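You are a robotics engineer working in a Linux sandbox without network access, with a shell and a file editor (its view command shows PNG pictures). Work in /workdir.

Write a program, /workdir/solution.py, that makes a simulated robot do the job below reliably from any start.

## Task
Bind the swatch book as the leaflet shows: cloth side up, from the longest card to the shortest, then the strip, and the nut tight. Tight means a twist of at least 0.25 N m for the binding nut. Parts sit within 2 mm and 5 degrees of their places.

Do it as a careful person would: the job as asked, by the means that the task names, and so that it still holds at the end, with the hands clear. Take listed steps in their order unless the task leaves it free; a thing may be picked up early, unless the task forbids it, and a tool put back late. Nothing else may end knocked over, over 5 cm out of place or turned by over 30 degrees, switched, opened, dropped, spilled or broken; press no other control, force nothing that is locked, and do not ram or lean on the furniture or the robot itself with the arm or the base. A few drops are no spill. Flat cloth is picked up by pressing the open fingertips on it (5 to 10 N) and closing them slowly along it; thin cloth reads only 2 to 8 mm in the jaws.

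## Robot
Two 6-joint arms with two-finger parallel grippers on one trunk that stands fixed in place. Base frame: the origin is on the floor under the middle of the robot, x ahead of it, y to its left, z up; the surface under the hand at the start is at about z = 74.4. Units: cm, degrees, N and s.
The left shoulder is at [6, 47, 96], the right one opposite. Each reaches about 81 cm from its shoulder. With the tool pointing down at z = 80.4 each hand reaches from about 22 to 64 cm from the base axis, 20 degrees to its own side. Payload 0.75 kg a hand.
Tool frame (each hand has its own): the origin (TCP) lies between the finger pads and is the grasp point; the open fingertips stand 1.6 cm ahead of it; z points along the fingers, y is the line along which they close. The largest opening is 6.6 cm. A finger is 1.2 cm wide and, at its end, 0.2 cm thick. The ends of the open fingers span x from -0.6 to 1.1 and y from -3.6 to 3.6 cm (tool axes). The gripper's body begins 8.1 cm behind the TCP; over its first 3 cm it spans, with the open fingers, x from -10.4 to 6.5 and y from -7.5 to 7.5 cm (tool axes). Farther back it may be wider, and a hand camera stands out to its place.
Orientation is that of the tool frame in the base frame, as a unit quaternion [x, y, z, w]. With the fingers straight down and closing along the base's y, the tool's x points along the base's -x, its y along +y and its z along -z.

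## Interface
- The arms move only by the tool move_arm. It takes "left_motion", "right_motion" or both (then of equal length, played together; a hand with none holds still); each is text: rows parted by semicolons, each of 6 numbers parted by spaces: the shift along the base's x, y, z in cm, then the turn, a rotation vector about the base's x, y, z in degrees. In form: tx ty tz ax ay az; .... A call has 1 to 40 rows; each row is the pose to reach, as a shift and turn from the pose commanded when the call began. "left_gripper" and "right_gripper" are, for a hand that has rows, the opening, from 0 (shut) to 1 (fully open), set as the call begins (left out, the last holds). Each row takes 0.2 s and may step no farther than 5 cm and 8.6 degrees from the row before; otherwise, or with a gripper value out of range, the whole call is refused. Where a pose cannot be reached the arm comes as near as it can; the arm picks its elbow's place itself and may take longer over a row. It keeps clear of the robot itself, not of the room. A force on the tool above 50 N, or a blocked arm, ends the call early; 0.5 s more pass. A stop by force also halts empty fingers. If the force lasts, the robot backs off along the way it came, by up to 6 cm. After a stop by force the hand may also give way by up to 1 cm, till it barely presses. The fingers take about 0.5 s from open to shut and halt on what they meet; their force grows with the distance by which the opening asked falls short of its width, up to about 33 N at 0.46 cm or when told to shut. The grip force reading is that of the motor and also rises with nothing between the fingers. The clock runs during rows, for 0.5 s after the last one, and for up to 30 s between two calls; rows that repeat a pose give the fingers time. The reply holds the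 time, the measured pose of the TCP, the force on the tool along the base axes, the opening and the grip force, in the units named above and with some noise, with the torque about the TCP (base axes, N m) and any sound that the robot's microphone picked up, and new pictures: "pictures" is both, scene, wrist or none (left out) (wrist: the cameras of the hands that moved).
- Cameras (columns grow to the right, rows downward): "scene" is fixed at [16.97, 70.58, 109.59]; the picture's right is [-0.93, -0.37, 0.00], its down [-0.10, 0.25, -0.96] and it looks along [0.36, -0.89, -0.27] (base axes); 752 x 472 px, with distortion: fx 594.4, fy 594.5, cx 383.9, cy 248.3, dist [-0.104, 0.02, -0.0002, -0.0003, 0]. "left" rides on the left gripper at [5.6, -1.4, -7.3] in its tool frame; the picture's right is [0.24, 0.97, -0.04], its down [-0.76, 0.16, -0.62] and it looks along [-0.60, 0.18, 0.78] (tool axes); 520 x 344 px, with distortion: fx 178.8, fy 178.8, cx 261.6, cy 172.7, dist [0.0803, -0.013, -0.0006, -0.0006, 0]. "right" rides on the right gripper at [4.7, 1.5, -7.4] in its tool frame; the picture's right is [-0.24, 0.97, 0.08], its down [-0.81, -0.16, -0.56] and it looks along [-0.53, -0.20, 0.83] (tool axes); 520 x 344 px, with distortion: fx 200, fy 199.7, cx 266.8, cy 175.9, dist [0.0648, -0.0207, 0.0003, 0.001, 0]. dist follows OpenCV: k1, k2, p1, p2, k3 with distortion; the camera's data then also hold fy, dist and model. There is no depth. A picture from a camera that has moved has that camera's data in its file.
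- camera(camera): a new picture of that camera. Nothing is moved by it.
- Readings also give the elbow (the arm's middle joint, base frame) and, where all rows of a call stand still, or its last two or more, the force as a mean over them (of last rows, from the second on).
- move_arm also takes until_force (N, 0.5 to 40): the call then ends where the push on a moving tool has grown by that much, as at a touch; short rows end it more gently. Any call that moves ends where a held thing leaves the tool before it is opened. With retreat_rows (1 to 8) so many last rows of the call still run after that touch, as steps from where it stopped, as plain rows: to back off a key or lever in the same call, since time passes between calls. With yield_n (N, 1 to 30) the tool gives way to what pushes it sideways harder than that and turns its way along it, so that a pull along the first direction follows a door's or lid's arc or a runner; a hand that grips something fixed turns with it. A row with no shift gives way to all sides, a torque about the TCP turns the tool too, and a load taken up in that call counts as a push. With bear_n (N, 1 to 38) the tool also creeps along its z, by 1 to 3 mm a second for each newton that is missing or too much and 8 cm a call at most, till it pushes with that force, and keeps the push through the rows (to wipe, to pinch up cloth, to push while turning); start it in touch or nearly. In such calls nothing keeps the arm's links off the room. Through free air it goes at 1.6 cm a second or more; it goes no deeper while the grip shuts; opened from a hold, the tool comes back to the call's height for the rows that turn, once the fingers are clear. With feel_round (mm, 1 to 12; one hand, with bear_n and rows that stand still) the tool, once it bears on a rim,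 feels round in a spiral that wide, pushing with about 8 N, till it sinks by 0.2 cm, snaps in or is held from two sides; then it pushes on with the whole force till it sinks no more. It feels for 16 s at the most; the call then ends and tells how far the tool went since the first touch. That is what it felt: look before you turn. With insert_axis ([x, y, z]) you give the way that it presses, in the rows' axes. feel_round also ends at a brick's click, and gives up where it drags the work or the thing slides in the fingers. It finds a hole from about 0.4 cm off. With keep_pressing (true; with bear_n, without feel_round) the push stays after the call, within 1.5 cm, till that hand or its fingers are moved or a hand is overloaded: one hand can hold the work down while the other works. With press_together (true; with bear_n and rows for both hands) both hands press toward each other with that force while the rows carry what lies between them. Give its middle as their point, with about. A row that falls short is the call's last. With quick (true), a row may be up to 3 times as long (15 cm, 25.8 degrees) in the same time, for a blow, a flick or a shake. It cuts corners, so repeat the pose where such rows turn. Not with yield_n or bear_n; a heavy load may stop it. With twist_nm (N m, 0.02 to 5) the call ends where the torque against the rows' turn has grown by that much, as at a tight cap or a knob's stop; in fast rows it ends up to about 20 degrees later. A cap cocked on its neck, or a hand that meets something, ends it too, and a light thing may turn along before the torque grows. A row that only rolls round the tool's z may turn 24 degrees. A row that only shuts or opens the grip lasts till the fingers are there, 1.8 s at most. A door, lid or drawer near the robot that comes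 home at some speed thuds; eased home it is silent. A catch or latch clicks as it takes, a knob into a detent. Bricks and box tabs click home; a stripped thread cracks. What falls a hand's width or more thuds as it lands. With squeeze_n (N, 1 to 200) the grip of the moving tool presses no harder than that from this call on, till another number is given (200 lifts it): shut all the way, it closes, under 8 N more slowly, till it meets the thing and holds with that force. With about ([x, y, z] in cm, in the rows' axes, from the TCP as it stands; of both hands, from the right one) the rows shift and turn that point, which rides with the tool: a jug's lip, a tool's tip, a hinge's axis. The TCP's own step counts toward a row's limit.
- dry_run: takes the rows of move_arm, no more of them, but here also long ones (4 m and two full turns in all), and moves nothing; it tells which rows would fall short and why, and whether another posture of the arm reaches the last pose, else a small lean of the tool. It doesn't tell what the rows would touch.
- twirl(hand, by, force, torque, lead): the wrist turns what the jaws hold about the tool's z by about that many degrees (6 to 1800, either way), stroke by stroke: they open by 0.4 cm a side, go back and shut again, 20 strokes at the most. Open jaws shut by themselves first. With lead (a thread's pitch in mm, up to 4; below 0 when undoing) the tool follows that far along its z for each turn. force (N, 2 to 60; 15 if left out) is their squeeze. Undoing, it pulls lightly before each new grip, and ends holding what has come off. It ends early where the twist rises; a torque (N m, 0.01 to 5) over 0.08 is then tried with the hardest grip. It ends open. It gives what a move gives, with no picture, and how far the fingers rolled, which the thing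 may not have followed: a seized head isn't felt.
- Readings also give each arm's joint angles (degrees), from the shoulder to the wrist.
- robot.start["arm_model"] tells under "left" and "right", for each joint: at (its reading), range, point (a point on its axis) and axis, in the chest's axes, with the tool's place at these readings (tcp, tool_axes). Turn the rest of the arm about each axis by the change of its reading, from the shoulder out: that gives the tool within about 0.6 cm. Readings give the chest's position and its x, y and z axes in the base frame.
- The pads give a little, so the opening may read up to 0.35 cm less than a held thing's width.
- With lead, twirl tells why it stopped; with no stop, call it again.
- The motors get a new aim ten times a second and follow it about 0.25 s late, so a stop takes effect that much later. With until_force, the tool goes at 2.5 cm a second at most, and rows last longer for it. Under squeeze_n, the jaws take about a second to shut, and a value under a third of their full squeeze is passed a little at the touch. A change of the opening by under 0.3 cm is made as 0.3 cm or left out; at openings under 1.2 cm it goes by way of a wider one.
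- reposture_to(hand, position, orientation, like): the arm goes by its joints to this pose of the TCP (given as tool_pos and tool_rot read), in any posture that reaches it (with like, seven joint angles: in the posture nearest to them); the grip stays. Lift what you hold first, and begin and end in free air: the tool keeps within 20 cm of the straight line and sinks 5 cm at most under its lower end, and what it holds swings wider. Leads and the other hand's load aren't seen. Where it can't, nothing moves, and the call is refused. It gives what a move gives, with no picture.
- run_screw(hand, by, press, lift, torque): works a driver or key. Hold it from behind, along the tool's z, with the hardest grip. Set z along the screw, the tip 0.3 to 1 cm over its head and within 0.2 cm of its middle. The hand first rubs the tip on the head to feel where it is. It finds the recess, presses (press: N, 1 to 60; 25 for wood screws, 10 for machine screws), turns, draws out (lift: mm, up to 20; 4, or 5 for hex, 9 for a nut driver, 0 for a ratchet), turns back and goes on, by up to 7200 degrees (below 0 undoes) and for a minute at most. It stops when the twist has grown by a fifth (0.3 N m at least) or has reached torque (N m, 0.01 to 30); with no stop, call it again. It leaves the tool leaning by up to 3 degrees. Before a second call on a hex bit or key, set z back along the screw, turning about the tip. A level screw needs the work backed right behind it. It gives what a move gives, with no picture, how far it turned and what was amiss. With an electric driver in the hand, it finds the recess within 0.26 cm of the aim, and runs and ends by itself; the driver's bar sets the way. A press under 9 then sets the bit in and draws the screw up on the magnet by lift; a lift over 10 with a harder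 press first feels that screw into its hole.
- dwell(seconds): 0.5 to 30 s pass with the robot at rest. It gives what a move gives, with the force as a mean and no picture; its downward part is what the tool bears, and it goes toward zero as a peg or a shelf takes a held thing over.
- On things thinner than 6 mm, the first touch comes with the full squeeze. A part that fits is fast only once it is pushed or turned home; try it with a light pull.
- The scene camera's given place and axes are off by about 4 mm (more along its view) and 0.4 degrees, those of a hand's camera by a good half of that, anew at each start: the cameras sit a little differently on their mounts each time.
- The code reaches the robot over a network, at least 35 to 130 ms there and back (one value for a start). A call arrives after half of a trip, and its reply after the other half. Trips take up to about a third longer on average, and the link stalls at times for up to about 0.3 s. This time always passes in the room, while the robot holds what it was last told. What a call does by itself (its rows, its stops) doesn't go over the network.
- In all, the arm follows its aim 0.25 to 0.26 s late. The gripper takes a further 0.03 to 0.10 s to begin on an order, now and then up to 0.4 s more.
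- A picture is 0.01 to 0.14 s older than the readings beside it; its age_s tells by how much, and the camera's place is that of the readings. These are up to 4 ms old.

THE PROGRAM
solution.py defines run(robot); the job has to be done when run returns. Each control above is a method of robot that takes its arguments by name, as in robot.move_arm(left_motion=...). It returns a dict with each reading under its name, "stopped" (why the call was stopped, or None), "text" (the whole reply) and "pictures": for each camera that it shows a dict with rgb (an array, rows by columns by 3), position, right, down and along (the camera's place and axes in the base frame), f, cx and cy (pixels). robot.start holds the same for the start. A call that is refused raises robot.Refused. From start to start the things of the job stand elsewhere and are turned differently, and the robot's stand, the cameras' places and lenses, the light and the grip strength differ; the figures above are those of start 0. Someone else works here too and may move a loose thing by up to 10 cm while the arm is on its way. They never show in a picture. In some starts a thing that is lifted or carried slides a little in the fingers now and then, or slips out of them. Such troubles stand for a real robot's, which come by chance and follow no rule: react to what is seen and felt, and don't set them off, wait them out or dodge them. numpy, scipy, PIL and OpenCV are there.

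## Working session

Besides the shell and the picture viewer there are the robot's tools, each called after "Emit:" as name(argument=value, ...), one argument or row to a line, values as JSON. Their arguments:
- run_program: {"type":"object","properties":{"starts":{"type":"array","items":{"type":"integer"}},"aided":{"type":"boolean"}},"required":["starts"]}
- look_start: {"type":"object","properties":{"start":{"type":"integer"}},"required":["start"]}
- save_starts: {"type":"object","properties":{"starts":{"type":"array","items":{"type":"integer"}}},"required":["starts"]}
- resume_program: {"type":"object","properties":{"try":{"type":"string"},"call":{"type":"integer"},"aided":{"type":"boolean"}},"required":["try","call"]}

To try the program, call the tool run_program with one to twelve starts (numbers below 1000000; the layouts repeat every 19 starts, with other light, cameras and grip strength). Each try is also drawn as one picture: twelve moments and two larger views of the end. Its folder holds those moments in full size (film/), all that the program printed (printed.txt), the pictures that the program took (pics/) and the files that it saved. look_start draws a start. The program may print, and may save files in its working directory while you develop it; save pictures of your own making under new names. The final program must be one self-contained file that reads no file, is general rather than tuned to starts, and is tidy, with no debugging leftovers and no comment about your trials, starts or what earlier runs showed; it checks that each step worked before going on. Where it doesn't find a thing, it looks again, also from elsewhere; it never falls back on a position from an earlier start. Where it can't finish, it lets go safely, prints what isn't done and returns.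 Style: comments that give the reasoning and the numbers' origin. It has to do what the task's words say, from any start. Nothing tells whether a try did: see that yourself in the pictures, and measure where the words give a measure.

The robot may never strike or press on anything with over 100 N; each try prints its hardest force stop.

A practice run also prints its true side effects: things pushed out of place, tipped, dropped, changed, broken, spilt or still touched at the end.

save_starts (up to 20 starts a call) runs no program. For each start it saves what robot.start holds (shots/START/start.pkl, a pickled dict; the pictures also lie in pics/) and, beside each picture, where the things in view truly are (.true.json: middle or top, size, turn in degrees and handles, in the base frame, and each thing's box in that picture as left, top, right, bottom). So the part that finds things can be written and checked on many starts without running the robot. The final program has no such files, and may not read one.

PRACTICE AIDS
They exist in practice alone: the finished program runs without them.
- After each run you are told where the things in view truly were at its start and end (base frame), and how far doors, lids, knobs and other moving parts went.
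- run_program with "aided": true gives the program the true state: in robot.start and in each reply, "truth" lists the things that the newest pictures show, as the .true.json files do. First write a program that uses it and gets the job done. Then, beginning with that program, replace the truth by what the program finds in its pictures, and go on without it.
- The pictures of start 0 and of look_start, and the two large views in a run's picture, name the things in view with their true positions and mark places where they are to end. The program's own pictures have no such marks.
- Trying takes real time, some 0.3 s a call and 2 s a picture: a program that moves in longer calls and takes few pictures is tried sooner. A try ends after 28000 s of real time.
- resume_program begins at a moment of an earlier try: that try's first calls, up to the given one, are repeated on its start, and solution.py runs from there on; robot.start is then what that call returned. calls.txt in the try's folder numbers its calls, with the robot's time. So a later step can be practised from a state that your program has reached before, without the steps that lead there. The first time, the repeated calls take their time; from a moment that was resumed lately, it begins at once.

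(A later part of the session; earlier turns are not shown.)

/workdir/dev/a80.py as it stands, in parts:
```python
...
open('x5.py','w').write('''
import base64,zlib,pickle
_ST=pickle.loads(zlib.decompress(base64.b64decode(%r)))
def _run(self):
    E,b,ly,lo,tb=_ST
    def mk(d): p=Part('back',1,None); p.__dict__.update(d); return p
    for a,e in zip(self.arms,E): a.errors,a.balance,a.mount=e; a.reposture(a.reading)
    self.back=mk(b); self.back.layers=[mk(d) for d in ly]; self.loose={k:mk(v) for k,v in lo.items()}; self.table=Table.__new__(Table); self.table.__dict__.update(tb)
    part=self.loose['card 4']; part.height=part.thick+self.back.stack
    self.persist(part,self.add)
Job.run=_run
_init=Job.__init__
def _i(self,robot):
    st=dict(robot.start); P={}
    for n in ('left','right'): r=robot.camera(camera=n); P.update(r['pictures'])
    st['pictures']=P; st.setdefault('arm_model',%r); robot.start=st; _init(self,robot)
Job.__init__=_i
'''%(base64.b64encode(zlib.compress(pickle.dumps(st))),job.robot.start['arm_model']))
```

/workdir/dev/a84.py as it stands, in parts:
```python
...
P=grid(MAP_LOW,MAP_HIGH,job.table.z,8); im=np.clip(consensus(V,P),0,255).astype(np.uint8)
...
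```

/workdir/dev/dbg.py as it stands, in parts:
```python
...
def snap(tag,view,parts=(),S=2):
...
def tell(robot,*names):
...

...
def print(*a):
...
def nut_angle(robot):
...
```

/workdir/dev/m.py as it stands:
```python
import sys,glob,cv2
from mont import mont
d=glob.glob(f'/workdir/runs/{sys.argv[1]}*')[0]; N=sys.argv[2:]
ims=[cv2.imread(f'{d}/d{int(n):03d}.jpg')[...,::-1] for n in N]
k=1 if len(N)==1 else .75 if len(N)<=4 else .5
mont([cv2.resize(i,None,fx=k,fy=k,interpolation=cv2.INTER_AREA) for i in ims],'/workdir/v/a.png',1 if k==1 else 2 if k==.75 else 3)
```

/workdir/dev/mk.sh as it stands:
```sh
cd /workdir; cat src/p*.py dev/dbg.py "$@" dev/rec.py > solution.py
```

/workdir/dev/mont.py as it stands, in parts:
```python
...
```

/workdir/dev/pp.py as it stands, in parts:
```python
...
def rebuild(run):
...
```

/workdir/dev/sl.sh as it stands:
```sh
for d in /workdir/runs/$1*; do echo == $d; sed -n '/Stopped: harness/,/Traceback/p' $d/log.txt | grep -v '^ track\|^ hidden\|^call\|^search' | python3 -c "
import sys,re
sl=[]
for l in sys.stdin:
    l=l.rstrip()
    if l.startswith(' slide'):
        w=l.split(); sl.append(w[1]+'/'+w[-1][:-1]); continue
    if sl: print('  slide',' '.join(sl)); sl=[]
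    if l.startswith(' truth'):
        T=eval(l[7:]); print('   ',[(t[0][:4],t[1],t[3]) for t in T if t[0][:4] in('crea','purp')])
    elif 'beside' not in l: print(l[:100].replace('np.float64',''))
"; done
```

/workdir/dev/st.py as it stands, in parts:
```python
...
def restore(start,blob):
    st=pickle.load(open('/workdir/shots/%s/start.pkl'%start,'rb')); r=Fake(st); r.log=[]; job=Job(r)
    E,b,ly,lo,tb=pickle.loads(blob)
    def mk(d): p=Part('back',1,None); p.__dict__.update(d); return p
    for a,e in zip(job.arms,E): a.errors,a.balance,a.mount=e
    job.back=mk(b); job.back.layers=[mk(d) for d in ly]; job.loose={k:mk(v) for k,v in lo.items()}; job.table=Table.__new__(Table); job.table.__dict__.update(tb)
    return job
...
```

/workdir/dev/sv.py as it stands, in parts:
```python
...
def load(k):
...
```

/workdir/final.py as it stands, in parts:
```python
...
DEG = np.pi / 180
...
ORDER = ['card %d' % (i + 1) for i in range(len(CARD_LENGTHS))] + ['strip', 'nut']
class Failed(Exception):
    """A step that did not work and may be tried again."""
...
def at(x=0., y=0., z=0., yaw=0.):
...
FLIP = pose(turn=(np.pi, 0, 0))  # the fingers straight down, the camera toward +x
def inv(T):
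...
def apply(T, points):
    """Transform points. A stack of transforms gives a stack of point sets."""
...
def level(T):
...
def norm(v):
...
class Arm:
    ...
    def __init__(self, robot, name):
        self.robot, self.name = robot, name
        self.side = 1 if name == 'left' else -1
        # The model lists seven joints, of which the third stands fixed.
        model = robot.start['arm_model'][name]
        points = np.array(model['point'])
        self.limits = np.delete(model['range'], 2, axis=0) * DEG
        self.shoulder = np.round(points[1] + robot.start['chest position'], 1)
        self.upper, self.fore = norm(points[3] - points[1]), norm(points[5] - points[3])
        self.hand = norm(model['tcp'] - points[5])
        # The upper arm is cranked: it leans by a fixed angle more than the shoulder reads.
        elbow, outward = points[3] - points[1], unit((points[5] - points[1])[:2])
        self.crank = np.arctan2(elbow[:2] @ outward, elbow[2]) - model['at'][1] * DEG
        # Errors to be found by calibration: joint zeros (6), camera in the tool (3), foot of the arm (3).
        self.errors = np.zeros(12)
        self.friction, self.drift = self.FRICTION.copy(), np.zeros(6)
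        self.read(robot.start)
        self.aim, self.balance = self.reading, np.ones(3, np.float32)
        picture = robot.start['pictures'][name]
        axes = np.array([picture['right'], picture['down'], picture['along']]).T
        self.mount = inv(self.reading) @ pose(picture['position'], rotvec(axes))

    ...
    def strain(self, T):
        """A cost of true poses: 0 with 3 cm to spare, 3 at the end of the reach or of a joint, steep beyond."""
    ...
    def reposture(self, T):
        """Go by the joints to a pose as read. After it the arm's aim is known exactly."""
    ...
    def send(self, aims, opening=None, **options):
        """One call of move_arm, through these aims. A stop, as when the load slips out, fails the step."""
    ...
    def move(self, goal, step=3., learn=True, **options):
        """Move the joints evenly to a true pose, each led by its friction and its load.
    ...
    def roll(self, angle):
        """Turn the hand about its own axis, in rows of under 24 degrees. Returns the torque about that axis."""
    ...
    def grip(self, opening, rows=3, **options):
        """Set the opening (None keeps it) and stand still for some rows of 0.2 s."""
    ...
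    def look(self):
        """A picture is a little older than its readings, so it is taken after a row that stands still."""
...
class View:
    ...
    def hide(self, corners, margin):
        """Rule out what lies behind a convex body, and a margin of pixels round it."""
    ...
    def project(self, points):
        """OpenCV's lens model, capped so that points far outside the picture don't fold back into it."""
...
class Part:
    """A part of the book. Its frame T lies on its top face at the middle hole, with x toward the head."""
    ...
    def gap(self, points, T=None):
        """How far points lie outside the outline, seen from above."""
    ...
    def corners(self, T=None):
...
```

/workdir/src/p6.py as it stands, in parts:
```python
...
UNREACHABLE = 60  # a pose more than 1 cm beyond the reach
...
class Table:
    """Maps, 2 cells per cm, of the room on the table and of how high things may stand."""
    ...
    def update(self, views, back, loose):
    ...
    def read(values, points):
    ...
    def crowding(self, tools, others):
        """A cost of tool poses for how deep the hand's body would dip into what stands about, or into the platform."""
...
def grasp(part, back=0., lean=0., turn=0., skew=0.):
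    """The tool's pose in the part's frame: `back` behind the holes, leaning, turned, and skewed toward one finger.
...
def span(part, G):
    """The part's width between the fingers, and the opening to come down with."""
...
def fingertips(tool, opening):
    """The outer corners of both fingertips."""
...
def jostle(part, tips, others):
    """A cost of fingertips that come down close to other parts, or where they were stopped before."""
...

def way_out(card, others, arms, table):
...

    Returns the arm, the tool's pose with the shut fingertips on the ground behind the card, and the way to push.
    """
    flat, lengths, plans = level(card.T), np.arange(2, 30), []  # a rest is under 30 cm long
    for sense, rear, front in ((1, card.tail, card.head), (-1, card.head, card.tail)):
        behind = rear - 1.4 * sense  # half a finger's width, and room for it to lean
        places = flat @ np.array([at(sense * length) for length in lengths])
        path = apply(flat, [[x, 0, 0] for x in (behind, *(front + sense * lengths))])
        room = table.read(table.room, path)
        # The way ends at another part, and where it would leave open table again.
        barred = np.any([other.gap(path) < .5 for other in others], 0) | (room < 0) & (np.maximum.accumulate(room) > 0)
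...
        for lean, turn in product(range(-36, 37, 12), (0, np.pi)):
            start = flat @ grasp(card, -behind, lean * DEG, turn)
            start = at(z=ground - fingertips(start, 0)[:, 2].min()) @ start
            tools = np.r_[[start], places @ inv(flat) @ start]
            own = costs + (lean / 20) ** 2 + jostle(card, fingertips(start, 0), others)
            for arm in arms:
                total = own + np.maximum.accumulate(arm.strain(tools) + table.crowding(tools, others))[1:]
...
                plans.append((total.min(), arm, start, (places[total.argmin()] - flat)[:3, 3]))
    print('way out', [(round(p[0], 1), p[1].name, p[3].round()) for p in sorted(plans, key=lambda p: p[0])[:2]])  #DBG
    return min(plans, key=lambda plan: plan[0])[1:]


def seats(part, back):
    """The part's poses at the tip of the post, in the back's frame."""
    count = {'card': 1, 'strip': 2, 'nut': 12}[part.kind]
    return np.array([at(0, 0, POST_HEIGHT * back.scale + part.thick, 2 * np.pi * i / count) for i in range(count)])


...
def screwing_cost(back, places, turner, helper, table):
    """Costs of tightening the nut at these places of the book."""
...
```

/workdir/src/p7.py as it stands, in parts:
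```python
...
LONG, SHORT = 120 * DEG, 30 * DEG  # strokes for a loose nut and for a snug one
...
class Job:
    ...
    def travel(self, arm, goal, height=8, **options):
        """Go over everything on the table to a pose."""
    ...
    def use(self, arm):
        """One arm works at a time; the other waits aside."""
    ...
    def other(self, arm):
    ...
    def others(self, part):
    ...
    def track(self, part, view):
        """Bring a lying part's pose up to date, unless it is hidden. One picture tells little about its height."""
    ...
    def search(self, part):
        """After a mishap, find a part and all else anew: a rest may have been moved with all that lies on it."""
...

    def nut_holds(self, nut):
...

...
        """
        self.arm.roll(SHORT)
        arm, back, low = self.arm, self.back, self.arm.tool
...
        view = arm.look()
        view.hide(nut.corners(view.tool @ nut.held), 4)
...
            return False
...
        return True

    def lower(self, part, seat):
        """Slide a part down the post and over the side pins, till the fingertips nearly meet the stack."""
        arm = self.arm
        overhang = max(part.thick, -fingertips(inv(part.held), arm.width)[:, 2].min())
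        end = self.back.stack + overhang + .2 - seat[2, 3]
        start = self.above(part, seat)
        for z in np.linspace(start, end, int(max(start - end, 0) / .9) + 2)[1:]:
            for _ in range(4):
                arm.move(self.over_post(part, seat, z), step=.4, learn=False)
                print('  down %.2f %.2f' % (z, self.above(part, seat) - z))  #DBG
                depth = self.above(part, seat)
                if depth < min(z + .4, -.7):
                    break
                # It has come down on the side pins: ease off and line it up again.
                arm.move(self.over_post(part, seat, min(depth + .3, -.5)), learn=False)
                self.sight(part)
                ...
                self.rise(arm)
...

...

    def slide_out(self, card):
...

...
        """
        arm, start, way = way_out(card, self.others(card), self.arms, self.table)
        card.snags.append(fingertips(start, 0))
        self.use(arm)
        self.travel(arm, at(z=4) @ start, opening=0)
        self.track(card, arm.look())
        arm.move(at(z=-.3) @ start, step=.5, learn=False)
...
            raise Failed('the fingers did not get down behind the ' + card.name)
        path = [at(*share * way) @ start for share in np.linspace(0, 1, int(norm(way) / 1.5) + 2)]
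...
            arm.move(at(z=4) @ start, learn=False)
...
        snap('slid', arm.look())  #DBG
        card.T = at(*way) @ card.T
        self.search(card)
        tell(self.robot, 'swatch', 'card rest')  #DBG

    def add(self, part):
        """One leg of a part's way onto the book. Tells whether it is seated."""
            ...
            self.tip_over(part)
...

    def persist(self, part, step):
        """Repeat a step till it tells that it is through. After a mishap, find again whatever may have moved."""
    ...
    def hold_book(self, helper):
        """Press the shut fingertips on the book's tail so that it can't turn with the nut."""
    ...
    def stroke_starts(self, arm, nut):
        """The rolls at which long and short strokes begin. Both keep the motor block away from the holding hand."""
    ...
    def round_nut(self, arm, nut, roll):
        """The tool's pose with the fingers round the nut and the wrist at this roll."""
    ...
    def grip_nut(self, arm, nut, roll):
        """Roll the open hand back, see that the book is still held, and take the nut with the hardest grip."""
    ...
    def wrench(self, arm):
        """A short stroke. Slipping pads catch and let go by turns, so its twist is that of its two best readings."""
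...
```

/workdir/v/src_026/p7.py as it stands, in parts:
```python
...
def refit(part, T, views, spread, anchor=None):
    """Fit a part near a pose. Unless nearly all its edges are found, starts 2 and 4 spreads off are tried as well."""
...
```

```bash
cd /workdir; python3 - <<'E'
p=open('src/p6.py').read()
a=p.index('def way_out'); b=p.index('def seats')
new='''def way_out(card, others, arms, table):
    """Plan a push along a card's length till its front end has open table on both sides, and can be reached there.

    Returns the arm, the tool's pose with the shut fingertips on the ground behind the card, and the way to push.
    """
    flat, lengths, plans = level(card.T), np.arange(2, 30), []  # a rest is under 30 cm long
    for sense, rear, front in ((1, card.tail, card.head), (-1, card.head, card.tail)):
        behind = rear - 1.4 * sense  # half a finger's width, and room for it to lean
        places = flat @ np.array([at(sense * length) for length in lengths])
        path = apply(flat, [[x, 0, 0] for x in (behind, *(front + sense * lengths))])
        room = table.read(table.room, path)
        # The way ends at another part, and where it would leave open table again.
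        barred = np.any([other.gap(path) < .5 for other in others], 0) | (room < 0) & (np.maximum.accumulate(room) > 0)
        beside = apply(places, [[front - sense * x, side * (card.half + 1), 0] for x in (1, 3) for side in (1, -1)])
        lacks = np.clip(1 - np.c_[table.read(table.room, beside), room[1:]], 0, 3)
        costs = 2 * lacks.sum(1) + lengths / 10 + UNREACHABLE * (np.cumsum(barred)[1:] > 0)
        ground = apply(card.T, [[rear, y, -card.thick] for y in (1, -1)])[:, 2].min()
        for lean, turn in product(range(-36, 37, 12), (0, np.pi)):
            start = flat @ grasp(card, -behind, lean * DEG, turn)
            start = at(z=ground - fingertips(start, 0)[:, 2].min()) @ start
            tools = np.r_[[start], places @ inv(flat) @ start]
            own = costs + (lean / 20) ** 2 + jostle(card, fingertips(start, 0), others)
            for arm in arms:
                total = own + np.maximum.accumulate(arm.strain(tools) + table.crowding(tools, others))[1:]
                total += arm.strain(places @ grasp(card, 1.5 * sense - front, lean * DEG, turn))
                plans.append((total.min(), arm, start, (places[total.argmin()] - flat)[:3, 3]))
    print('way out', [(round(p[0], 1), p[1].name, p[3].round()) for p in sorted(plans, key=lambda p: p[0])[:2]])  #DBG
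    return min(plans, key=lambda plan: plan[0])[1:]


'''
open('src/p6.py','w').write(p[:a]+new+p[b:])
p=open('src/p7.py').read()
a=p.index('    def slide_out'); b=p.index('    def add(')
new='''    def slide_out(self, card):
        """Push a card to where the fingers have room, as away from a rest's rails, and see how it lies then.

        The fingertips must keep 1.5 mm over the ground: lower they stick or drag the rest along, and higher they miss
        the card. So they feel for the ground, and first run the way in the air to learn the arm's error at each step.
        """
        arm, start, way = way_out(card, self.others(card), self.arms, self.table)
        card.snags.append(fingertips(start, 0))
        self.use(arm)
        self.travel(arm, at(z=4) @ start, opening=0)
        self.track(card, arm.look())
        arm.move(at(z=-.3) @ start, step=.5, learn=False)
        ground = max((arm.tool - start)[2, 3], -.05)
        print('  ground %.2f' % (arm.tool - start)[2, 3], arm.reply[arm.name + '_force'])  #DBG
        if ground > .6:  # half a rail's height
            raise Failed('the fingers did not get down behind the ' + card.name)
        path = [at(*share * way) @ start for share in np.linspace(0, 1, int(norm(way) / 1.5) + 2)]
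        misses = np.zeros((len(path), 3))
        for height in (3, ground + .15):
            arm.move(at(z=4) @ start, learn=False)
            for T, miss in zip(at(z=height) @ path, misses):
                arm.move(at(z=-miss[2]) @ T, step=.7, learn=False)
                miss[:] = (arm.tool - T)[:3, 3]
                if height < 1: print('  slide %.2f,%.2f' % (miss[2], norm(miss)), arm.reply[arm.name + '_force'])  #DBG
                if norm(miss) > 1:
                    raise Failed('the %s does not slide' % card.name)
        snap('slid', arm.look())  #DBG
        card.T = at(*way) @ card.T
        self.search(card)
        tell(self.robot, 'swatch', 'card rest')  #DBG

'''
p=p[:a]+new+p[b:]
a=p.index('    def nut_holds'); b=p.index('    def lower(')
new='''    def nut_holds(self, nut):
        """Start the thread with a short turn and lift: a nut that has caught takes the book along.

        A move along the line of sight hardly shows in the picture, so the hand also steps aside.
        """
        self.arm.roll(SHORT)
        arm, back, low = self.arm, self.back, self.arm.tool
        for x in (0, -1.2):
            arm.move(at(z=1.2) @ low @ at(x), step=.3, learn=False)
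        view = arm.look()
        view.hide(nut.corners(view.tool @ nut.held), 4)
        poses = back.T, at(*(arm.tool - low)[:3, 3]) @ back.T
        fits = [refit(back, T, [view], [.2, .2, .1, .004, .03, .04]) for T in poses]
        seen = view.project(max(fits, key=lambda f: f[1])[0][:3, 3])
        stayed, carried = (norm(view.project(T[:3, 3]) - seen) for T in poses)
        print('  pull stayed %.1f carried %.1f' % (stayed, carried), np.array([f[1] for f in fits])); snap('pull', view, [back])  #DBG
        if stayed < carried:
            return False
        for z in (1, 0):
            arm.move(at(z=z) @ low, step=.3, learn=False)
        return True

'''
open('src/p7.py','w').write(p[:a]+new+p[b:])
E
sh dev/final.sh; cd dev; python3 a84.py | grep -v was; cat > mkx.py <<'E'
# mkx(blob,start,body) -> dev/x5.py resume harness
import base64,zlib,pickle
def mkx(blob,start,body):
    am=pickle.load(open('/workdir/shots/%s/start.pkl'%start,'rb'))['arm_model']
    open('/workdir/dev/x5.py','w').write('''
import base64,zlib,pickle
_ST=pickle.loads(zlib.decompress(base64.b64decode(%r)))
def _run(self):
    E,b,ly,lo,tb=_ST
    def mk(d): p=Part('back',1,None); p.__dict__.update(d); return p
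    for a,e in zip(self.arms,E): a.errors,a.balance,a.mount=e; a.reposture(a.reading)
    self.back=mk(b); self.back.layers=[mk(d) for d in ly]; self.loose={k:mk(v) for k,v in lo.items()}; self.table=Table.__new__(Table); self.table.__dict__.update(tb)
%s
Job.run=_run
_init=Job.__init__
def _i(self,robot):
    st=dict(robot.start); P={}
    for n in ('left','right'): r=robot.camera(camera=n); P.update(r['pictures'])
    st['pictures']=P; st.setdefault('arm_model',%r); robot.start=st; _init(self,robot)
Job.__init__=_i
'''%(base64.b64encode(zlib.compress(blob)),body,am))
E
python3 -c "
from mkx import *
mkx(pickle.load(open('/workdir/v/s105.pkl','rb'))[0],105,'''    part=self.loose['card 2']; part.height=part.thick+self.back.stack; print('Stopped: harness'); self.search(part)
    self.persist(part,self.add)''')"; sh mk.sh dev/x5.py
```

```text
undefined set() unused {'_'}
1942 final.py
way out [(np.float64(0.5), 'left', array([-5., -1.,  0.])), (np.float64(0.5), 'left', array([-5., -1.,  0.]))]
left [ 2.38  0.    1.11 -0.    0.    0.  ] [-4.95 -0.69  0.  ]
way out [(np.float64(0.6), 'left', array([-6., -1.,  0.])), (np.float64(0.6), 'left', array([-6., -1.,  0.]))]
left [ 2.38  0.    1.19 -0.   -0.    0.  ] [-5.9 -1.1  0. ]
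```

Emit:
resume_program(
  try="057_start105",
  call=231,
  aided=true,
)

```text
start 105: the program ran to its end; ended at 1112 s after 403 calls; force stops 0; side effects: none; picture: runs/059_start105/film.png
truly, at the start (base frame, cm): swatch book back middle [45.5, 7.2, 76.2], turned -82.0 degrees; green satin swatch middle [56.3, -7.8, 76.0], turned -110.0 degrees; cream cotton swatch middle [44.0, 25.7, 76.0], turned -80.0 degrees; red satin swatch middle [55.1, -17.4, 76.0], turned 69.0 degrees; grey wool swatch middle [41.5, -12.4, 76.0], turned -104.0 degrees; purple lining swatch middle [58.5, 27.0, 76.0], turned -84.0 degrees; black crepe swatch middle [42.6, -3.0, 76.0], turned -104.0 degrees; binding strip middle [57.2, 17.2, 76.2], turned -154.0 degrees; binding nut middle [34.3, -14.8, 74.8], turned 38.0 degrees; card rest middle [50.3, -10.5, 75.0], turned -109.0 degrees; card rest middle [50.7, 21.2, 75.0], turned -84.0 degrees; orange tray middle [43.4, -31.0, 75.4], turned -91.0 degrees; nozzle slider middle [35.4, 44.9, 75.5], turned -45.0 degrees; jar lid middle [44.9, 44.6, 75.3], turned -40.0 degrees; puffer bulb middle [56.2, 43.1, 77.1], turned -76.0 degrees
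truly, at the end (base frame, cm): swatch book back middle [34.1, 9.4, 76.2], turned -174.0 degrees; green satin swatch middle [34.1, 9.1, 74.7], turned -174.0 degrees; cream cotton swatch middle [34.3, 8.1, 75.0], turned -174.0 degrees; red satin swatch middle [55.1, -17.4, 76.0], turned 69.0 degrees; grey wool swatch middle [41.5, -12.4, 76.0], turned -104.0 degrees; purple lining swatch middle [59.4, 26.3, 76.0], turned -82.0 degrees; black crepe swatch middle [42.6, -3.0, 76.0], turned -104.0 degrees; binding strip middle [58.2, 16.6, 76.2], turned -152.0 degrees; binding nut middle [34.3, -14.8, 74.8], turned 38.0 degrees; nozzle slider middle [35.4, 44.9, 75.5], turned -45.0 degrees; orange tray middle [43.4, -31.0, 75.4], turned -91.0 degrees; jar lid middle [44.9, 44.6, 75.3], turned -40.0 degrees; card rest middle [51.7, 21.1, 75.0], turned -82.0 degrees; chalk jar middle [51.6, 51.7, 76.6], turned -96.0 degrees; puffer bulb middle [56.2, 43.1, 77.1], turned -76.0 degrees; card rest middle [50.3, -10.5, 75.0], turned -109.0 degrees
VERDICT  red OFF  grey OFF  purple OFF  black OFF  strip OFF  nut OFF  ['the fingers did not get down beside the card 2', 'the fingers did not get down beside the card 2', 'stopped in row 6 (left hand): the held thing l'] ['Stopped: harness', 'The swatch book is bound.']
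```

```bash
cd /workdir; sh dev/sl.sh 058; sh dev/mk.sh; cat dev/rec.py
```

```text
== /workdir/runs/058*
# ---- dev recorder (not part of the final program)
import pickle as _pk
class Rec:
    def __init__(s, robot):
        s._r = robot; s.log = [('start', {}, robot.start)]; s.start = robot.start; s.Refused = robot.Refused
    def __getattr__(s, name):
        f = getattr(s._r, name)
        def g(**kw):
            r = f(**kw)
            s.log.append((name, kw, r))
            return r
        return g
    def save(s):
        with open('log.pkl', 'wb') as fh: _pk.dump(s.log, fh)
_run0 = run
def run(robot):
    rec = Rec(robot)
    globals()['REC'] = rec
    try:
        _run0(rec)
    except Exception:
        import traceback; _b.print(traceback.format_exc()[-600:])
    finally:
        verdict(rec)
        if any(l.startswith(('Trying', 'Stopped')) for l in _LOG): rec.save()sed: can't read /workdir/runs/058*/log.txt: No such file or directory
```

```bash
cd /workdir; sh dev/sl.sh 059 | head -24
```

```text
== /workdir/runs/059_start105
Stopped: harness
card 2 leg 1.7 left [-0.6 0. 0.9 -0. 0. 0. ] False call 60
 err [ 0.51 0.45 -0.89] [2.3, -0.3, 16.5] lack 0.17
    [('crea', [44.1, 29.5, 74.6], 7), ('purp', [59.1, 26.5, 76.0], 0)]
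card 2 leg 10.5 left [-11.71 -0. 0.9 -0. -0. 180. ] [ 44. 52. 74.36 0. 0. -54. ] call 131
 err [-0.21 -0.4 -0.68] [-6.6, 2.9, 19.9] lack 0.30
    [('crea', [44.5, 29.3, 74.6], 7), ('purp', [59.4, 26.3, 76.0], 0)]
way out [((0.5), 'left', array([-5., -1., 0.])), ((0.5), 'left', array([-5., -1.
 ground -0.25 [0.4, 0.9, 5.7]
  slide -0.08,0.13/2.5 0.05,0.09/-4.5 0.14,0.19/-4.8 -0.00,0.19/-5.7 0.07,0.11/-5.3
    [('crea', [40.2, 29.3, 74.5], 6), ('purp', [59.4, 26.3, 76.0], 0)]
card 2 leg 5.7 left [-12.31 0. 0.9 -0. 0. 0. ] [63. 36. 74.36 0. 0. 6. ] call 271
 err [ 0.06 0.1 -0.41] [0.4, 1.9, 20.4] lack 0.28
Trying again: stopped in row 6 (left hand): the held thing left the tool; the commanded pose is now 
    [('crea', [40.6, 29.3, 74.5], 6), ('purp', [59.4, 26.3, 76.0], 0)]
card 2 leg 5.7 left [-12.31 0. 0.9 -0. 0. 0. ] [63. 36. 74.36 0. 0. 6. ] call 341
 err [ 0.11 0.13 -0.41] [-5.2, 3.5, 19.3] lack 0.28
 hand [ 0.14 0.23 -0.01 -1.18 -0.16 -0.42] 0.97 5.45
 hand [ 0.03 -0.05 -0.08 0.46 0.56 -0.26] 0.90 5.45
card 2 leg 0.1 left [-0.6 0. 0.9 -0. 0. 0. ] False call 361
 err [-0.1 0.12 -0.2 ] [-14.9, 2.8, 7.9] lack 0.25
 hand [ 0.24 0.06 0.04 0.13 -0.21 0.24] 0.93 5.42
 hand [ 0. 0. 0. 0.02 -2.2 0.22] 0.89 5.42
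```

Emit:
run_program(
  starts=[108,109],
  aided=true,
)

```text
start 108: the program ran to its end; ended at 935 s after 676 calls; force stops 0; side effects: none; picture: runs/060_start108/film.png
truly, at the start (base frame, cm): swatch book back middle [41.9, -0.2, 76.6], turned 111.0 degrees; green satin swatch middle [53.2, 24.8, 76.3], turned 84.0 degrees; cream cotton swatch middle [43.5, -16.0, 76.3], turned 126.0 degrees; red satin swatch middle [55.2, 14.5, 76.3], turned 85.0 degrees; grey wool swatch middle [39.0, 15.9, 76.3], turned 92.0 degrees; purple lining swatch middle [57.3, -7.4, 76.3], turned 116.0 degrees; black crepe swatch middle [36.8, 25.4, 76.3], turned 102.0 degrees; binding strip middle [59.2, -17.6, 76.6], turned -147.0 degrees; binding nut middle [31.4, -16.5, 75.3], turned -176.0 degrees; card rest middle [47.5, 19.8, 75.4], turned -94.0 degrees; nozzle slider middle [34.7, 41.4, 76.0], turned -84.0 degrees; jar lid middle [46.9, 44.7, 75.9], turned -44.0 degrees; chalk jar middle [42.5, 50.4, 77.1], turned -54.0 degrees; puffer bulb middle [53.0, 47.8, 77.5], turned -109.0 degrees; card rest middle [51.7, -16.4, 75.4], turned -60.0 degrees
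truly, at the end (base frame, cm): swatch book back middle [42.4, 0.4, 76.6], turned 109.0 degrees; green satin swatch middle [42.1, 0.2, 75.3], turned 108.0 degrees; cream cotton swatch middle [41.2, -0.1, 75.5], turned 108.0 degrees; red satin swatch middle [40.4, -0.4, 75.8], turned 108.0 degrees; grey wool swatch middle [39.4, -0.7, 76.1], turned 108.0 degrees; purple lining swatch middle [38.6, -1.0, 76.4], turned 108.0 degrees; black crepe swatch middle [37.7, -1.2, 76.6], turned 109.0 degrees; binding strip middle [35.9, -1.8, 77.1], turned 109.0 degrees; binding nut middle [35.9, -1.8, 78.2], turned -58.0 degrees; orange tray middle [43.0, -40.1, 75.9], turned -92.0 degrees; chalk jar middle [42.5, 50.4, 77.1], turned -54.0 degrees; jar lid middle [46.9, 44.7, 75.9], turned -44.0 degrees; card rest middle [47.5, 19.8, 75.4], turned -94.0 degrees; puffer bulb middle [53.0, 47.8, 77.5], turned -109.0 degrees; hem marker foot middle [40.6, 61.7, 77.2], turned -30.0 degrees; card rest middle [51.7, -16.4, 75.4], turned -60.0 degrees
VERDICT ok ['stopped in row 2 (right hand): the held thing '] ['The swatch book is bound.']

start 109: the program ran to its end; ended at 733 s after 517 calls; force stops 0; side effects: none; picture: runs/060_start109/film.png
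truly, at the start (base frame, cm): swatch book back middle [40.5, -6.1, 76.9], turned -88.0 degrees; green satin swatch middle [45.8, 4.4, 76.4], turned 84.0 degrees; cream cotton swatch middle [35.1, -29.0, 76.4], turned 97.0 degrees; red satin swatch middle [32.5, -19.2, 76.4], turned 88.0 degrees; grey wool swatch middle [48.3, -17.9, 76.4], turned 105.0 degrees; purple lining swatch middle [29.9, 4.3, 76.4], turned 93.0 degrees; black crepe swatch middle [50.5, -26.9, 76.4], turned 82.0 degrees; binding strip middle [34.0, 12.3, 76.7], turned -27.0 degrees; binding nut middle [23.6, -16.2, 75.4], turned -74.0 degrees; card rest middle [39.3, 8.8, 75.5], turned 91.0 degrees; orange tray middle [25.8, -49.7, 76.0], turned -62.0 degrees; jar lid middle [37.9, 24.4, 76.0], turned -102.0 degrees; card rest middle [40.0, -23.3, 75.5], turned 96.0 degrees; puffer bulb middle [51.0, 27.9, 77.7], turned -141.0 degrees; leaflet middle [68.7, -1.9, 87.8], turned -90.0 degrees; tension nut middle [24.7, -66.0, 75.5], turned -59.0 degrees
truly, at the end (base frame, cm): swatch book back middle [35.1, -5.8, 76.9], turned 91.0 degrees; green satin swatch middle [34.7, -5.6, 75.4], turned 92.0 degrees; cream cotton swatch middle [33.7, -5.6, 75.7], turned 92.0 degrees; red satin swatch middle [32.6, -5.7, 76.0], turned 92.0 degrees; grey wool swatch middle [31.5, -5.7, 76.3], turned 92.0 degrees; purple lining swatch middle [30.5, -5.8, 76.6], turned 92.0 degrees; black crepe swatch middle [29.5, -5.8, 77.0], turned 91.0 degrees; binding strip middle [27.4, -5.9, 77.5], turned -90.0 degrees; binding nut middle [27.4, -5.9, 78.7], turned -78.0 degrees; nozzle slider middle [27.8, 34.4, 76.1], turned -136.0 degrees; orange tray middle [25.8, -49.7, 76.0], turned -62.0 degrees;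 jar lid middle [37.9, 24.4, 76.0], turned -102.0 degrees; chalk jar middle [42.9, 37.4, 77.2], turned -95.0 degrees; card rest middle [40.1, -23.3, 75.5], turned 96.0 degrees; puffer bulb middle [51.0, 27.9, 77.7], turned -141.0 degrees; card rest middle [39.3, 8.8, 75.5], turned 91.0 degrees
VERDICT ok [] ['The swatch book is bound.']
```

```bash
cd /workdir; sh dev/sum.sh 060; grep -h "^ twists\|^ pull\|rolls" runs/060*/log.txt; grep -h "^ spin" runs/060_start108/log.txt | tail -8
```

```text
== 060_start108
 | card 1 0.1 p z0.07 | card 2 0.0 {hand 0.52} {hand 0.56} p p z0.19 | card 3 0.2 {hand 0.51} {hand 0.59} p {hand 0.59} p z0.09 | card 4 0.1 {hand 0.60} p z0.15 | card 5 1.8 {hand 0.61} {hand 0.59} p {hand 0.59} p {hand 0.59} z0.03 | card 6 0.0 {hand 0.61} p z0.12 | strip 1.2
  !Trying again: stopped in row 2 (right hand): the held thing left the tool; the commanded p @282
  !search strip [38.06 -1.05 77.68 0. 0. 19.77] 0.86 | strip 0.7 {hand 0.58} p p z0.19 | nut 0.0 p pull z0.48 | hold 0.5 pr pr pr pr prS........S.........S.STSTTTTTTTSTST
 twists brisk 2.19 angle before 167
 twists brisk 2.19 angle before 167
 nut over strip -0.10
== 060_start109
 | back 0.1 | card 1 0.0 p p z0.04 | card 2 0.0 p STUCK z0.05 | card 3 0.0 {hand 0.61} p p z0.02 | card 4 0.0 p STUCK z-0.04 | card 5 0.0 p p z0.03 | card 6 0.0 p z0.05 | strip 0.0 p z0.04 | nut 0.0 p p pull z0.59 | hold 0.4 pr pr prS..... {back 0.60}..S..... {back 0.61}. {back 0.61}.S.. {back 0.60}ST {back 0.51}T {back 0.61}T
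 twists [0.24 0.29 0.33 0.34 0.42] 2.52 angle before 137
 twists [0.42 0.43] 2.47 angle before 160
 nut over strip 0.08
 pull stayed 18.7 carried 3.6 [0.68 0.81]
 rolls [-165. -165.] [5. 5. 5. 6. 5. 4. 4. 4. 4. 5. 5. 4. 3. 3. 3. 5. 5. 4. 4. 4. 4. 5. 6.] 0.03
 twists [0.15 0.17 0.24 0.3 0.35 0.27] 2.16 angle before 115
 twists [ 0.33 0.33 0.28 0.12 0.11 -0. ] 2.19 angle before 142
 twists [0.12 0.28 0.28 0.3 0.13 0.06] 2.19 angle before 151
 twists [0.02 0.2 0.32 0.32 0.2 0.12] 2.21 angle before 153
 twists [-0. 0.19 0.25 0.29 0.26 0.15] 2.21 angle before 156
 twists [0.06 0.08 0.22 0.27 0.26 0.19] 2.21 angle before 157
 twists brisk 2.21 angle before 158
 twists brisk 2.19 angle before 165
 twists brisk 2.19 angle before 167
 twists brisk 2.19 angle before 167
 pull stayed 15.4 carried 9.1 [0.74 0.74]
 rolls [-30. 105.] [6. 6. 6. 5. 6. 6. 4. 5. 4. 6. 6. 6. 6. 6. 6. 5. 6. 6. 7. 7. 7. 7. 7.] 0.11
 twists [0.17 0.18 0.19 0.21 0.22 0.29] 2.52 angle before 107
 twists [0.24 0.29 0.33 0.34 0.42] 2.52 angle before 137
 twists [0.42 0.43] 2.47 angle before 160
 spin [ 0. 0.05 -0.03 0.02] 0.12 2.16
 spin [ 0.06 -0. 0.03 0.04] 0.12 2.16
 spin [-0. 0.04 -0. 0. ] 0.12 2.16
 spin [-0.04 0.08 -0. 0.06] 0.12 2.16
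 spin [-0.03 -0.02 0.03 0.01] 0.12 2.16
 spin [-0.02 0. 0.05 0.05] 0.12 2.16
 spin [-0.02 -0.02 0. -0.01] 0.12 2.16
 spin [-0.05 0.01 0.1 0.17] 0.12 2.16
```

```bash
cd /workdir/dev; grep -n "def bind" -A6 rp.py; cat > a85.py <<'E'
from pp import *
from mkx import mkx
job,views=rebuild('057_start108'); back=job.back
for n in ORDER:
    p=job.loose.pop(n); p.height=p.thick+back.stack; back.layers.append(p)
back.T=at(42.6,.2,back.T[2,3],201*DEG)@at(7.3*back.scale)
blob=pickle.dumps(([(a.errors,a.balance,a.mount) for a in job.arms],{k:v for k,v in back.__dict__.items() if k!='layers'},[l.__dict__ for l in back.layers],{},job.table.__dict__))
open('/workdir/v/s108.pkl','wb').write(blob)
E
python3 a85.py; cat > b1.py <<'E'
from mkx import *
mkx(open('/workdir/v/s108.pkl','rb').read(),108,'''    back=self.back; nut=back.layers[-1]; print('Stopped: harness')
    arm = min(self.arms, key=lambda a: screwing_cost(back, back.T[None], a, self.other(a), self.table)[0])
    self.hold_book(self.other(arm))
    (long, short), opening = self.stroke_starts(arm, nut), span(nut, FLIP)[1]
    arm.roll(long - arm.q[5]); self.travel(arm, at(z=2.5) @ self.round_nut(arm, nut, long), opening=opening)
    self.snug=True; self.frictions=[.12]
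    for k in range(3):
        self.grip_nut(arm,nut,short+45*DEG); a=nut_angle(self.robot)
        print('  twists undo',np.array([arm.roll(-7.5*DEG) for _ in range(6)]),a); arm.grip(opening,2)
    for k in range(8):
        self.grip_nut(arm,nut,short); self.wrench(arm); arm.grip(opening,2)
    print('call',len(self.robot.log),arm.name,short/DEG)
    for k in range(3):
        self.grip_nut(arm,nut,short); arm.roll(SHORT); print('  twists brisk',nut_angle(self.robot)); arm.grip(opening,2)
    for k in range(3):
        self.grip_nut(arm,nut,short); arm.send([arm.aim@at(yaw=a*DEG) for a in (23.5,47)]); print('  twists 24',nut_angle(self.robot),arm.width); arm.grip(opening,2)
    for k in range(3):
        self.grip_nut(arm,nut,short)
        try: arm.send([arm.aim@at(yaw=45*DEG)],quick=True)
        except self.robot.Refused as e: print(e)
        print('  twists quick',nut_angle(self.robot),arm.width); arm.grip(opening,2)
    arm.look(); print('  twists end',nut_angle(self.robot))
''')
E
python3 b1.py; sh mk.sh dev/x5.py; grep -n "pull" ../runs/060_start109/log.txt; ls ../runs/060_start109/d*.jpg | wc -l
```

```text
39:def bind(job,n=8):
40-    back=job.back
41-    for n in ORDER[:n]:
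42-        p=job.loose[n]; p.height=p.thick+((POST_HEIGHT-CATCH)*back.scale if n=='nut' else back.stack); back.layers.append(p)
back [(0.21, np.float64(0.932))]
173: pull stayed 15.4 carried 9.1 [0.74 0.74]
41
```

Emit:
resume_program(
  try="057_start108",
  call=606,
  aided=true,
)

```text
start 108: the program ran to its end; ended at 996 s after 186 calls; force stops 0; side effects: none; picture: runs/061_start108/film.png
truly, at the start (base frame, cm): swatch book back middle [41.9, -0.2, 76.6], turned 111.0 degrees; green satin swatch middle [53.2, 24.8, 76.3], turned 84.0 degrees; cream cotton swatch middle [43.5, -16.0, 76.3], turned 126.0 degrees; red satin swatch middle [55.2, 14.5, 76.3], turned 85.0 degrees; grey wool swatch middle [39.0, 15.9, 76.3], turned 92.0 degrees; purple lining swatch middle [57.3, -7.4, 76.3], turned 116.0 degrees; black crepe swatch middle [36.8, 25.4, 76.3], turned 102.0 degrees; binding strip middle [59.2, -17.6, 76.6], turned -147.0 degrees; binding nut middle [31.4, -16.5, 75.3], turned -176.0 degrees; card rest middle [47.5, 19.8, 75.4], turned -94.0 degrees; nozzle slider middle [34.7, 41.4, 76.0], turned -84.0 degrees; jar lid middle [46.9, 44.7, 75.9], turned -44.0 degrees; chalk jar middle [42.5, 50.4, 77.1], turned -54.0 degrees; puffer bulb middle [53.0, 47.8, 77.5], turned -109.0 degrees; card rest middle [51.7, -16.4, 75.4], turned -60.0 degrees
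truly, at the end (base frame, cm): swatch book back middle [42.6, 0.0, 76.6], turned 107.0 degrees; green satin swatch middle [42.3, -0.2, 75.3], turned 106.0 degrees; cream cotton swatch middle [41.4, -0.4, 75.5], turned 106.0 degrees; red satin swatch middle [40.5, -0.7, 75.8], turned 106.0 degrees; grey wool swatch middle [39.6, -0.9, 76.1], turned 106.0 degrees; purple lining swatch middle [38.7, -1.2, 76.4], turned 106.0 degrees; black crepe swatch middle [37.8, -1.4, 76.6], turned 106.0 degrees; binding strip middle [36.1, -2.0, 77.1], turned -74.0 degrees; binding nut middle [36.0, -1.9, 78.2], turned -66.0 degrees; orange tray middle [43.0, -40.1, 75.9], turned -92.0 degrees; chalk jar middle [42.5, 50.4, 77.1], turned -54.0 degrees; jar lid middle [46.9, 44.7, 75.9], turned -44.0 degrees; card rest middle [47.5, 19.8, 75.4], turned -94.0 degrees; puffer bulb middle [53.0, 47.8, 77.5], turned -109.0 degrees; hem marker foot middle [40.6, 61.7, 77.2], turned -30.0 degrees; card rest middle [51.7, -16.4, 75.4], turned -60.0 degrees
VERDICT ok [] ['Stopped: harness', 'The swatch book is bound.']
```

```bash
cd /workdir; d=$(ls -d runs/*108 | tail -1); echo $d; grep -v "^ track\|^ holder\|^ off\|^ press\|^ settled\|^ cmp" $d/log.txt | cut -c1-150 | head -50
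```

```text
runs/061_start108
Stopped: harness
hold 0.6 [-14.3 -1.55 1.48 12.95 -31.27 43.72]
 rolls [-165. -165.] [5. 5. 5. 5. 5. 4. 4. 5. 4. 5. 5. 4. 2. 3. 3. 5. 5. 4. 4. 5. 4. 5. 6.] 0.05
 true [-0.02 -0. 3.83] seen [ 0. -0. 3.73] book [-0.19 -0.01 0.16]
 twists undo [0.28 0.2 0.27 0.44 0.39 0.43] angle before 168
 twists undo [0.21 0.36 0.34 0.34 0.31 0.32] angle before 152
 twists undo [0.15 0.24 0.27 0.24 0.18 0.19] angle before 118
 twists [0.08 0.11 0.12 0.2 0.19 0.17] 2.16 angle before 86
 twists [0.14 0.18 0.15 0.24 0.21 0.29] 2.16 angle before 113
 twists [0.24 0.28 0.28 0.31 0.24 0.11] 2.21 angle before 139
 twists [0.06 0.09 0.26 0.33 0.23 0.18] 2.21 angle before 155
 twists [0.07 0.01 0.21 0.28 0.26 0.2 ] 2.21 angle before 157
 twists [0.18 0.09 0.09 0.26 0.32 0.25] 2.21 angle before 160
 twists [0.17 0.07 0.06 0.18 0.25 0.24] 2.21 angle before 160
 twists [0.16 0.05 0.04 0.18 0.31 0.21] 2.21 angle before 161
call 131 right -165.0
 twists brisk angle before 161
 twists brisk angle before 164
 twists brisk angle before 165
 twists 24 angle before 165 2.21
 twists 24 angle before 172 2.21
 twists 24 angle before 172 2.21
row 1 steps farther than a row can; nothing moved
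 twists quick angle before 173 2.16
 true [-0.01 0.03 3.83] seen [0. 0. 3.73] book [-0.17 -0.02 0.19]
row 1 steps farther than a row can; nothing moved
 twists quick angle before 172 2.16
row 1 steps farther than a row can; nothing moved
 twists quick angle before 172 2.16
 twists end angle before 172
The swatch book is bound.
```

```bash
cd /workdir/dev; sed -n 165,176p ../runs/060_start109/log.txt; python3 m.py 060_start109 34 35
```

```text
 track back [-0.08 0.17 0.01 -0.03] 0.83
 hand [ 0. -0. 0.02 0. -0. -0. ] 0.87 2.52
 track back [-0. -0.04 -0.01 -0.14] 0.84
 peck [-0.09 0.04 -0.5 ] [-0.6, -0.4, 2.4]
 peck [-0.07 0.06 -0.67] [-5.7, -12.0, 5.8]
 hand [ 0.01 -0.01 0.02 0. 0. -0. ] 0.79 2.52
 track back [-0.15 0.03 -0. 0.07] 0.84
 true [ 0. -0.03 4.93] seen [0.09 0.01 4.83] book [-0.04 0.01 0.31]
 pull stayed 15.4 carried 9.1 [0.74 0.74]
 inspect 0.78
 true [0. 0.1 4.83] seen [0.08 0.03 4.81] book [-0.03 -0.04 0.29]
 seat [ 0.08 0.03 0.59 0.16 0.01 -28.71]
```

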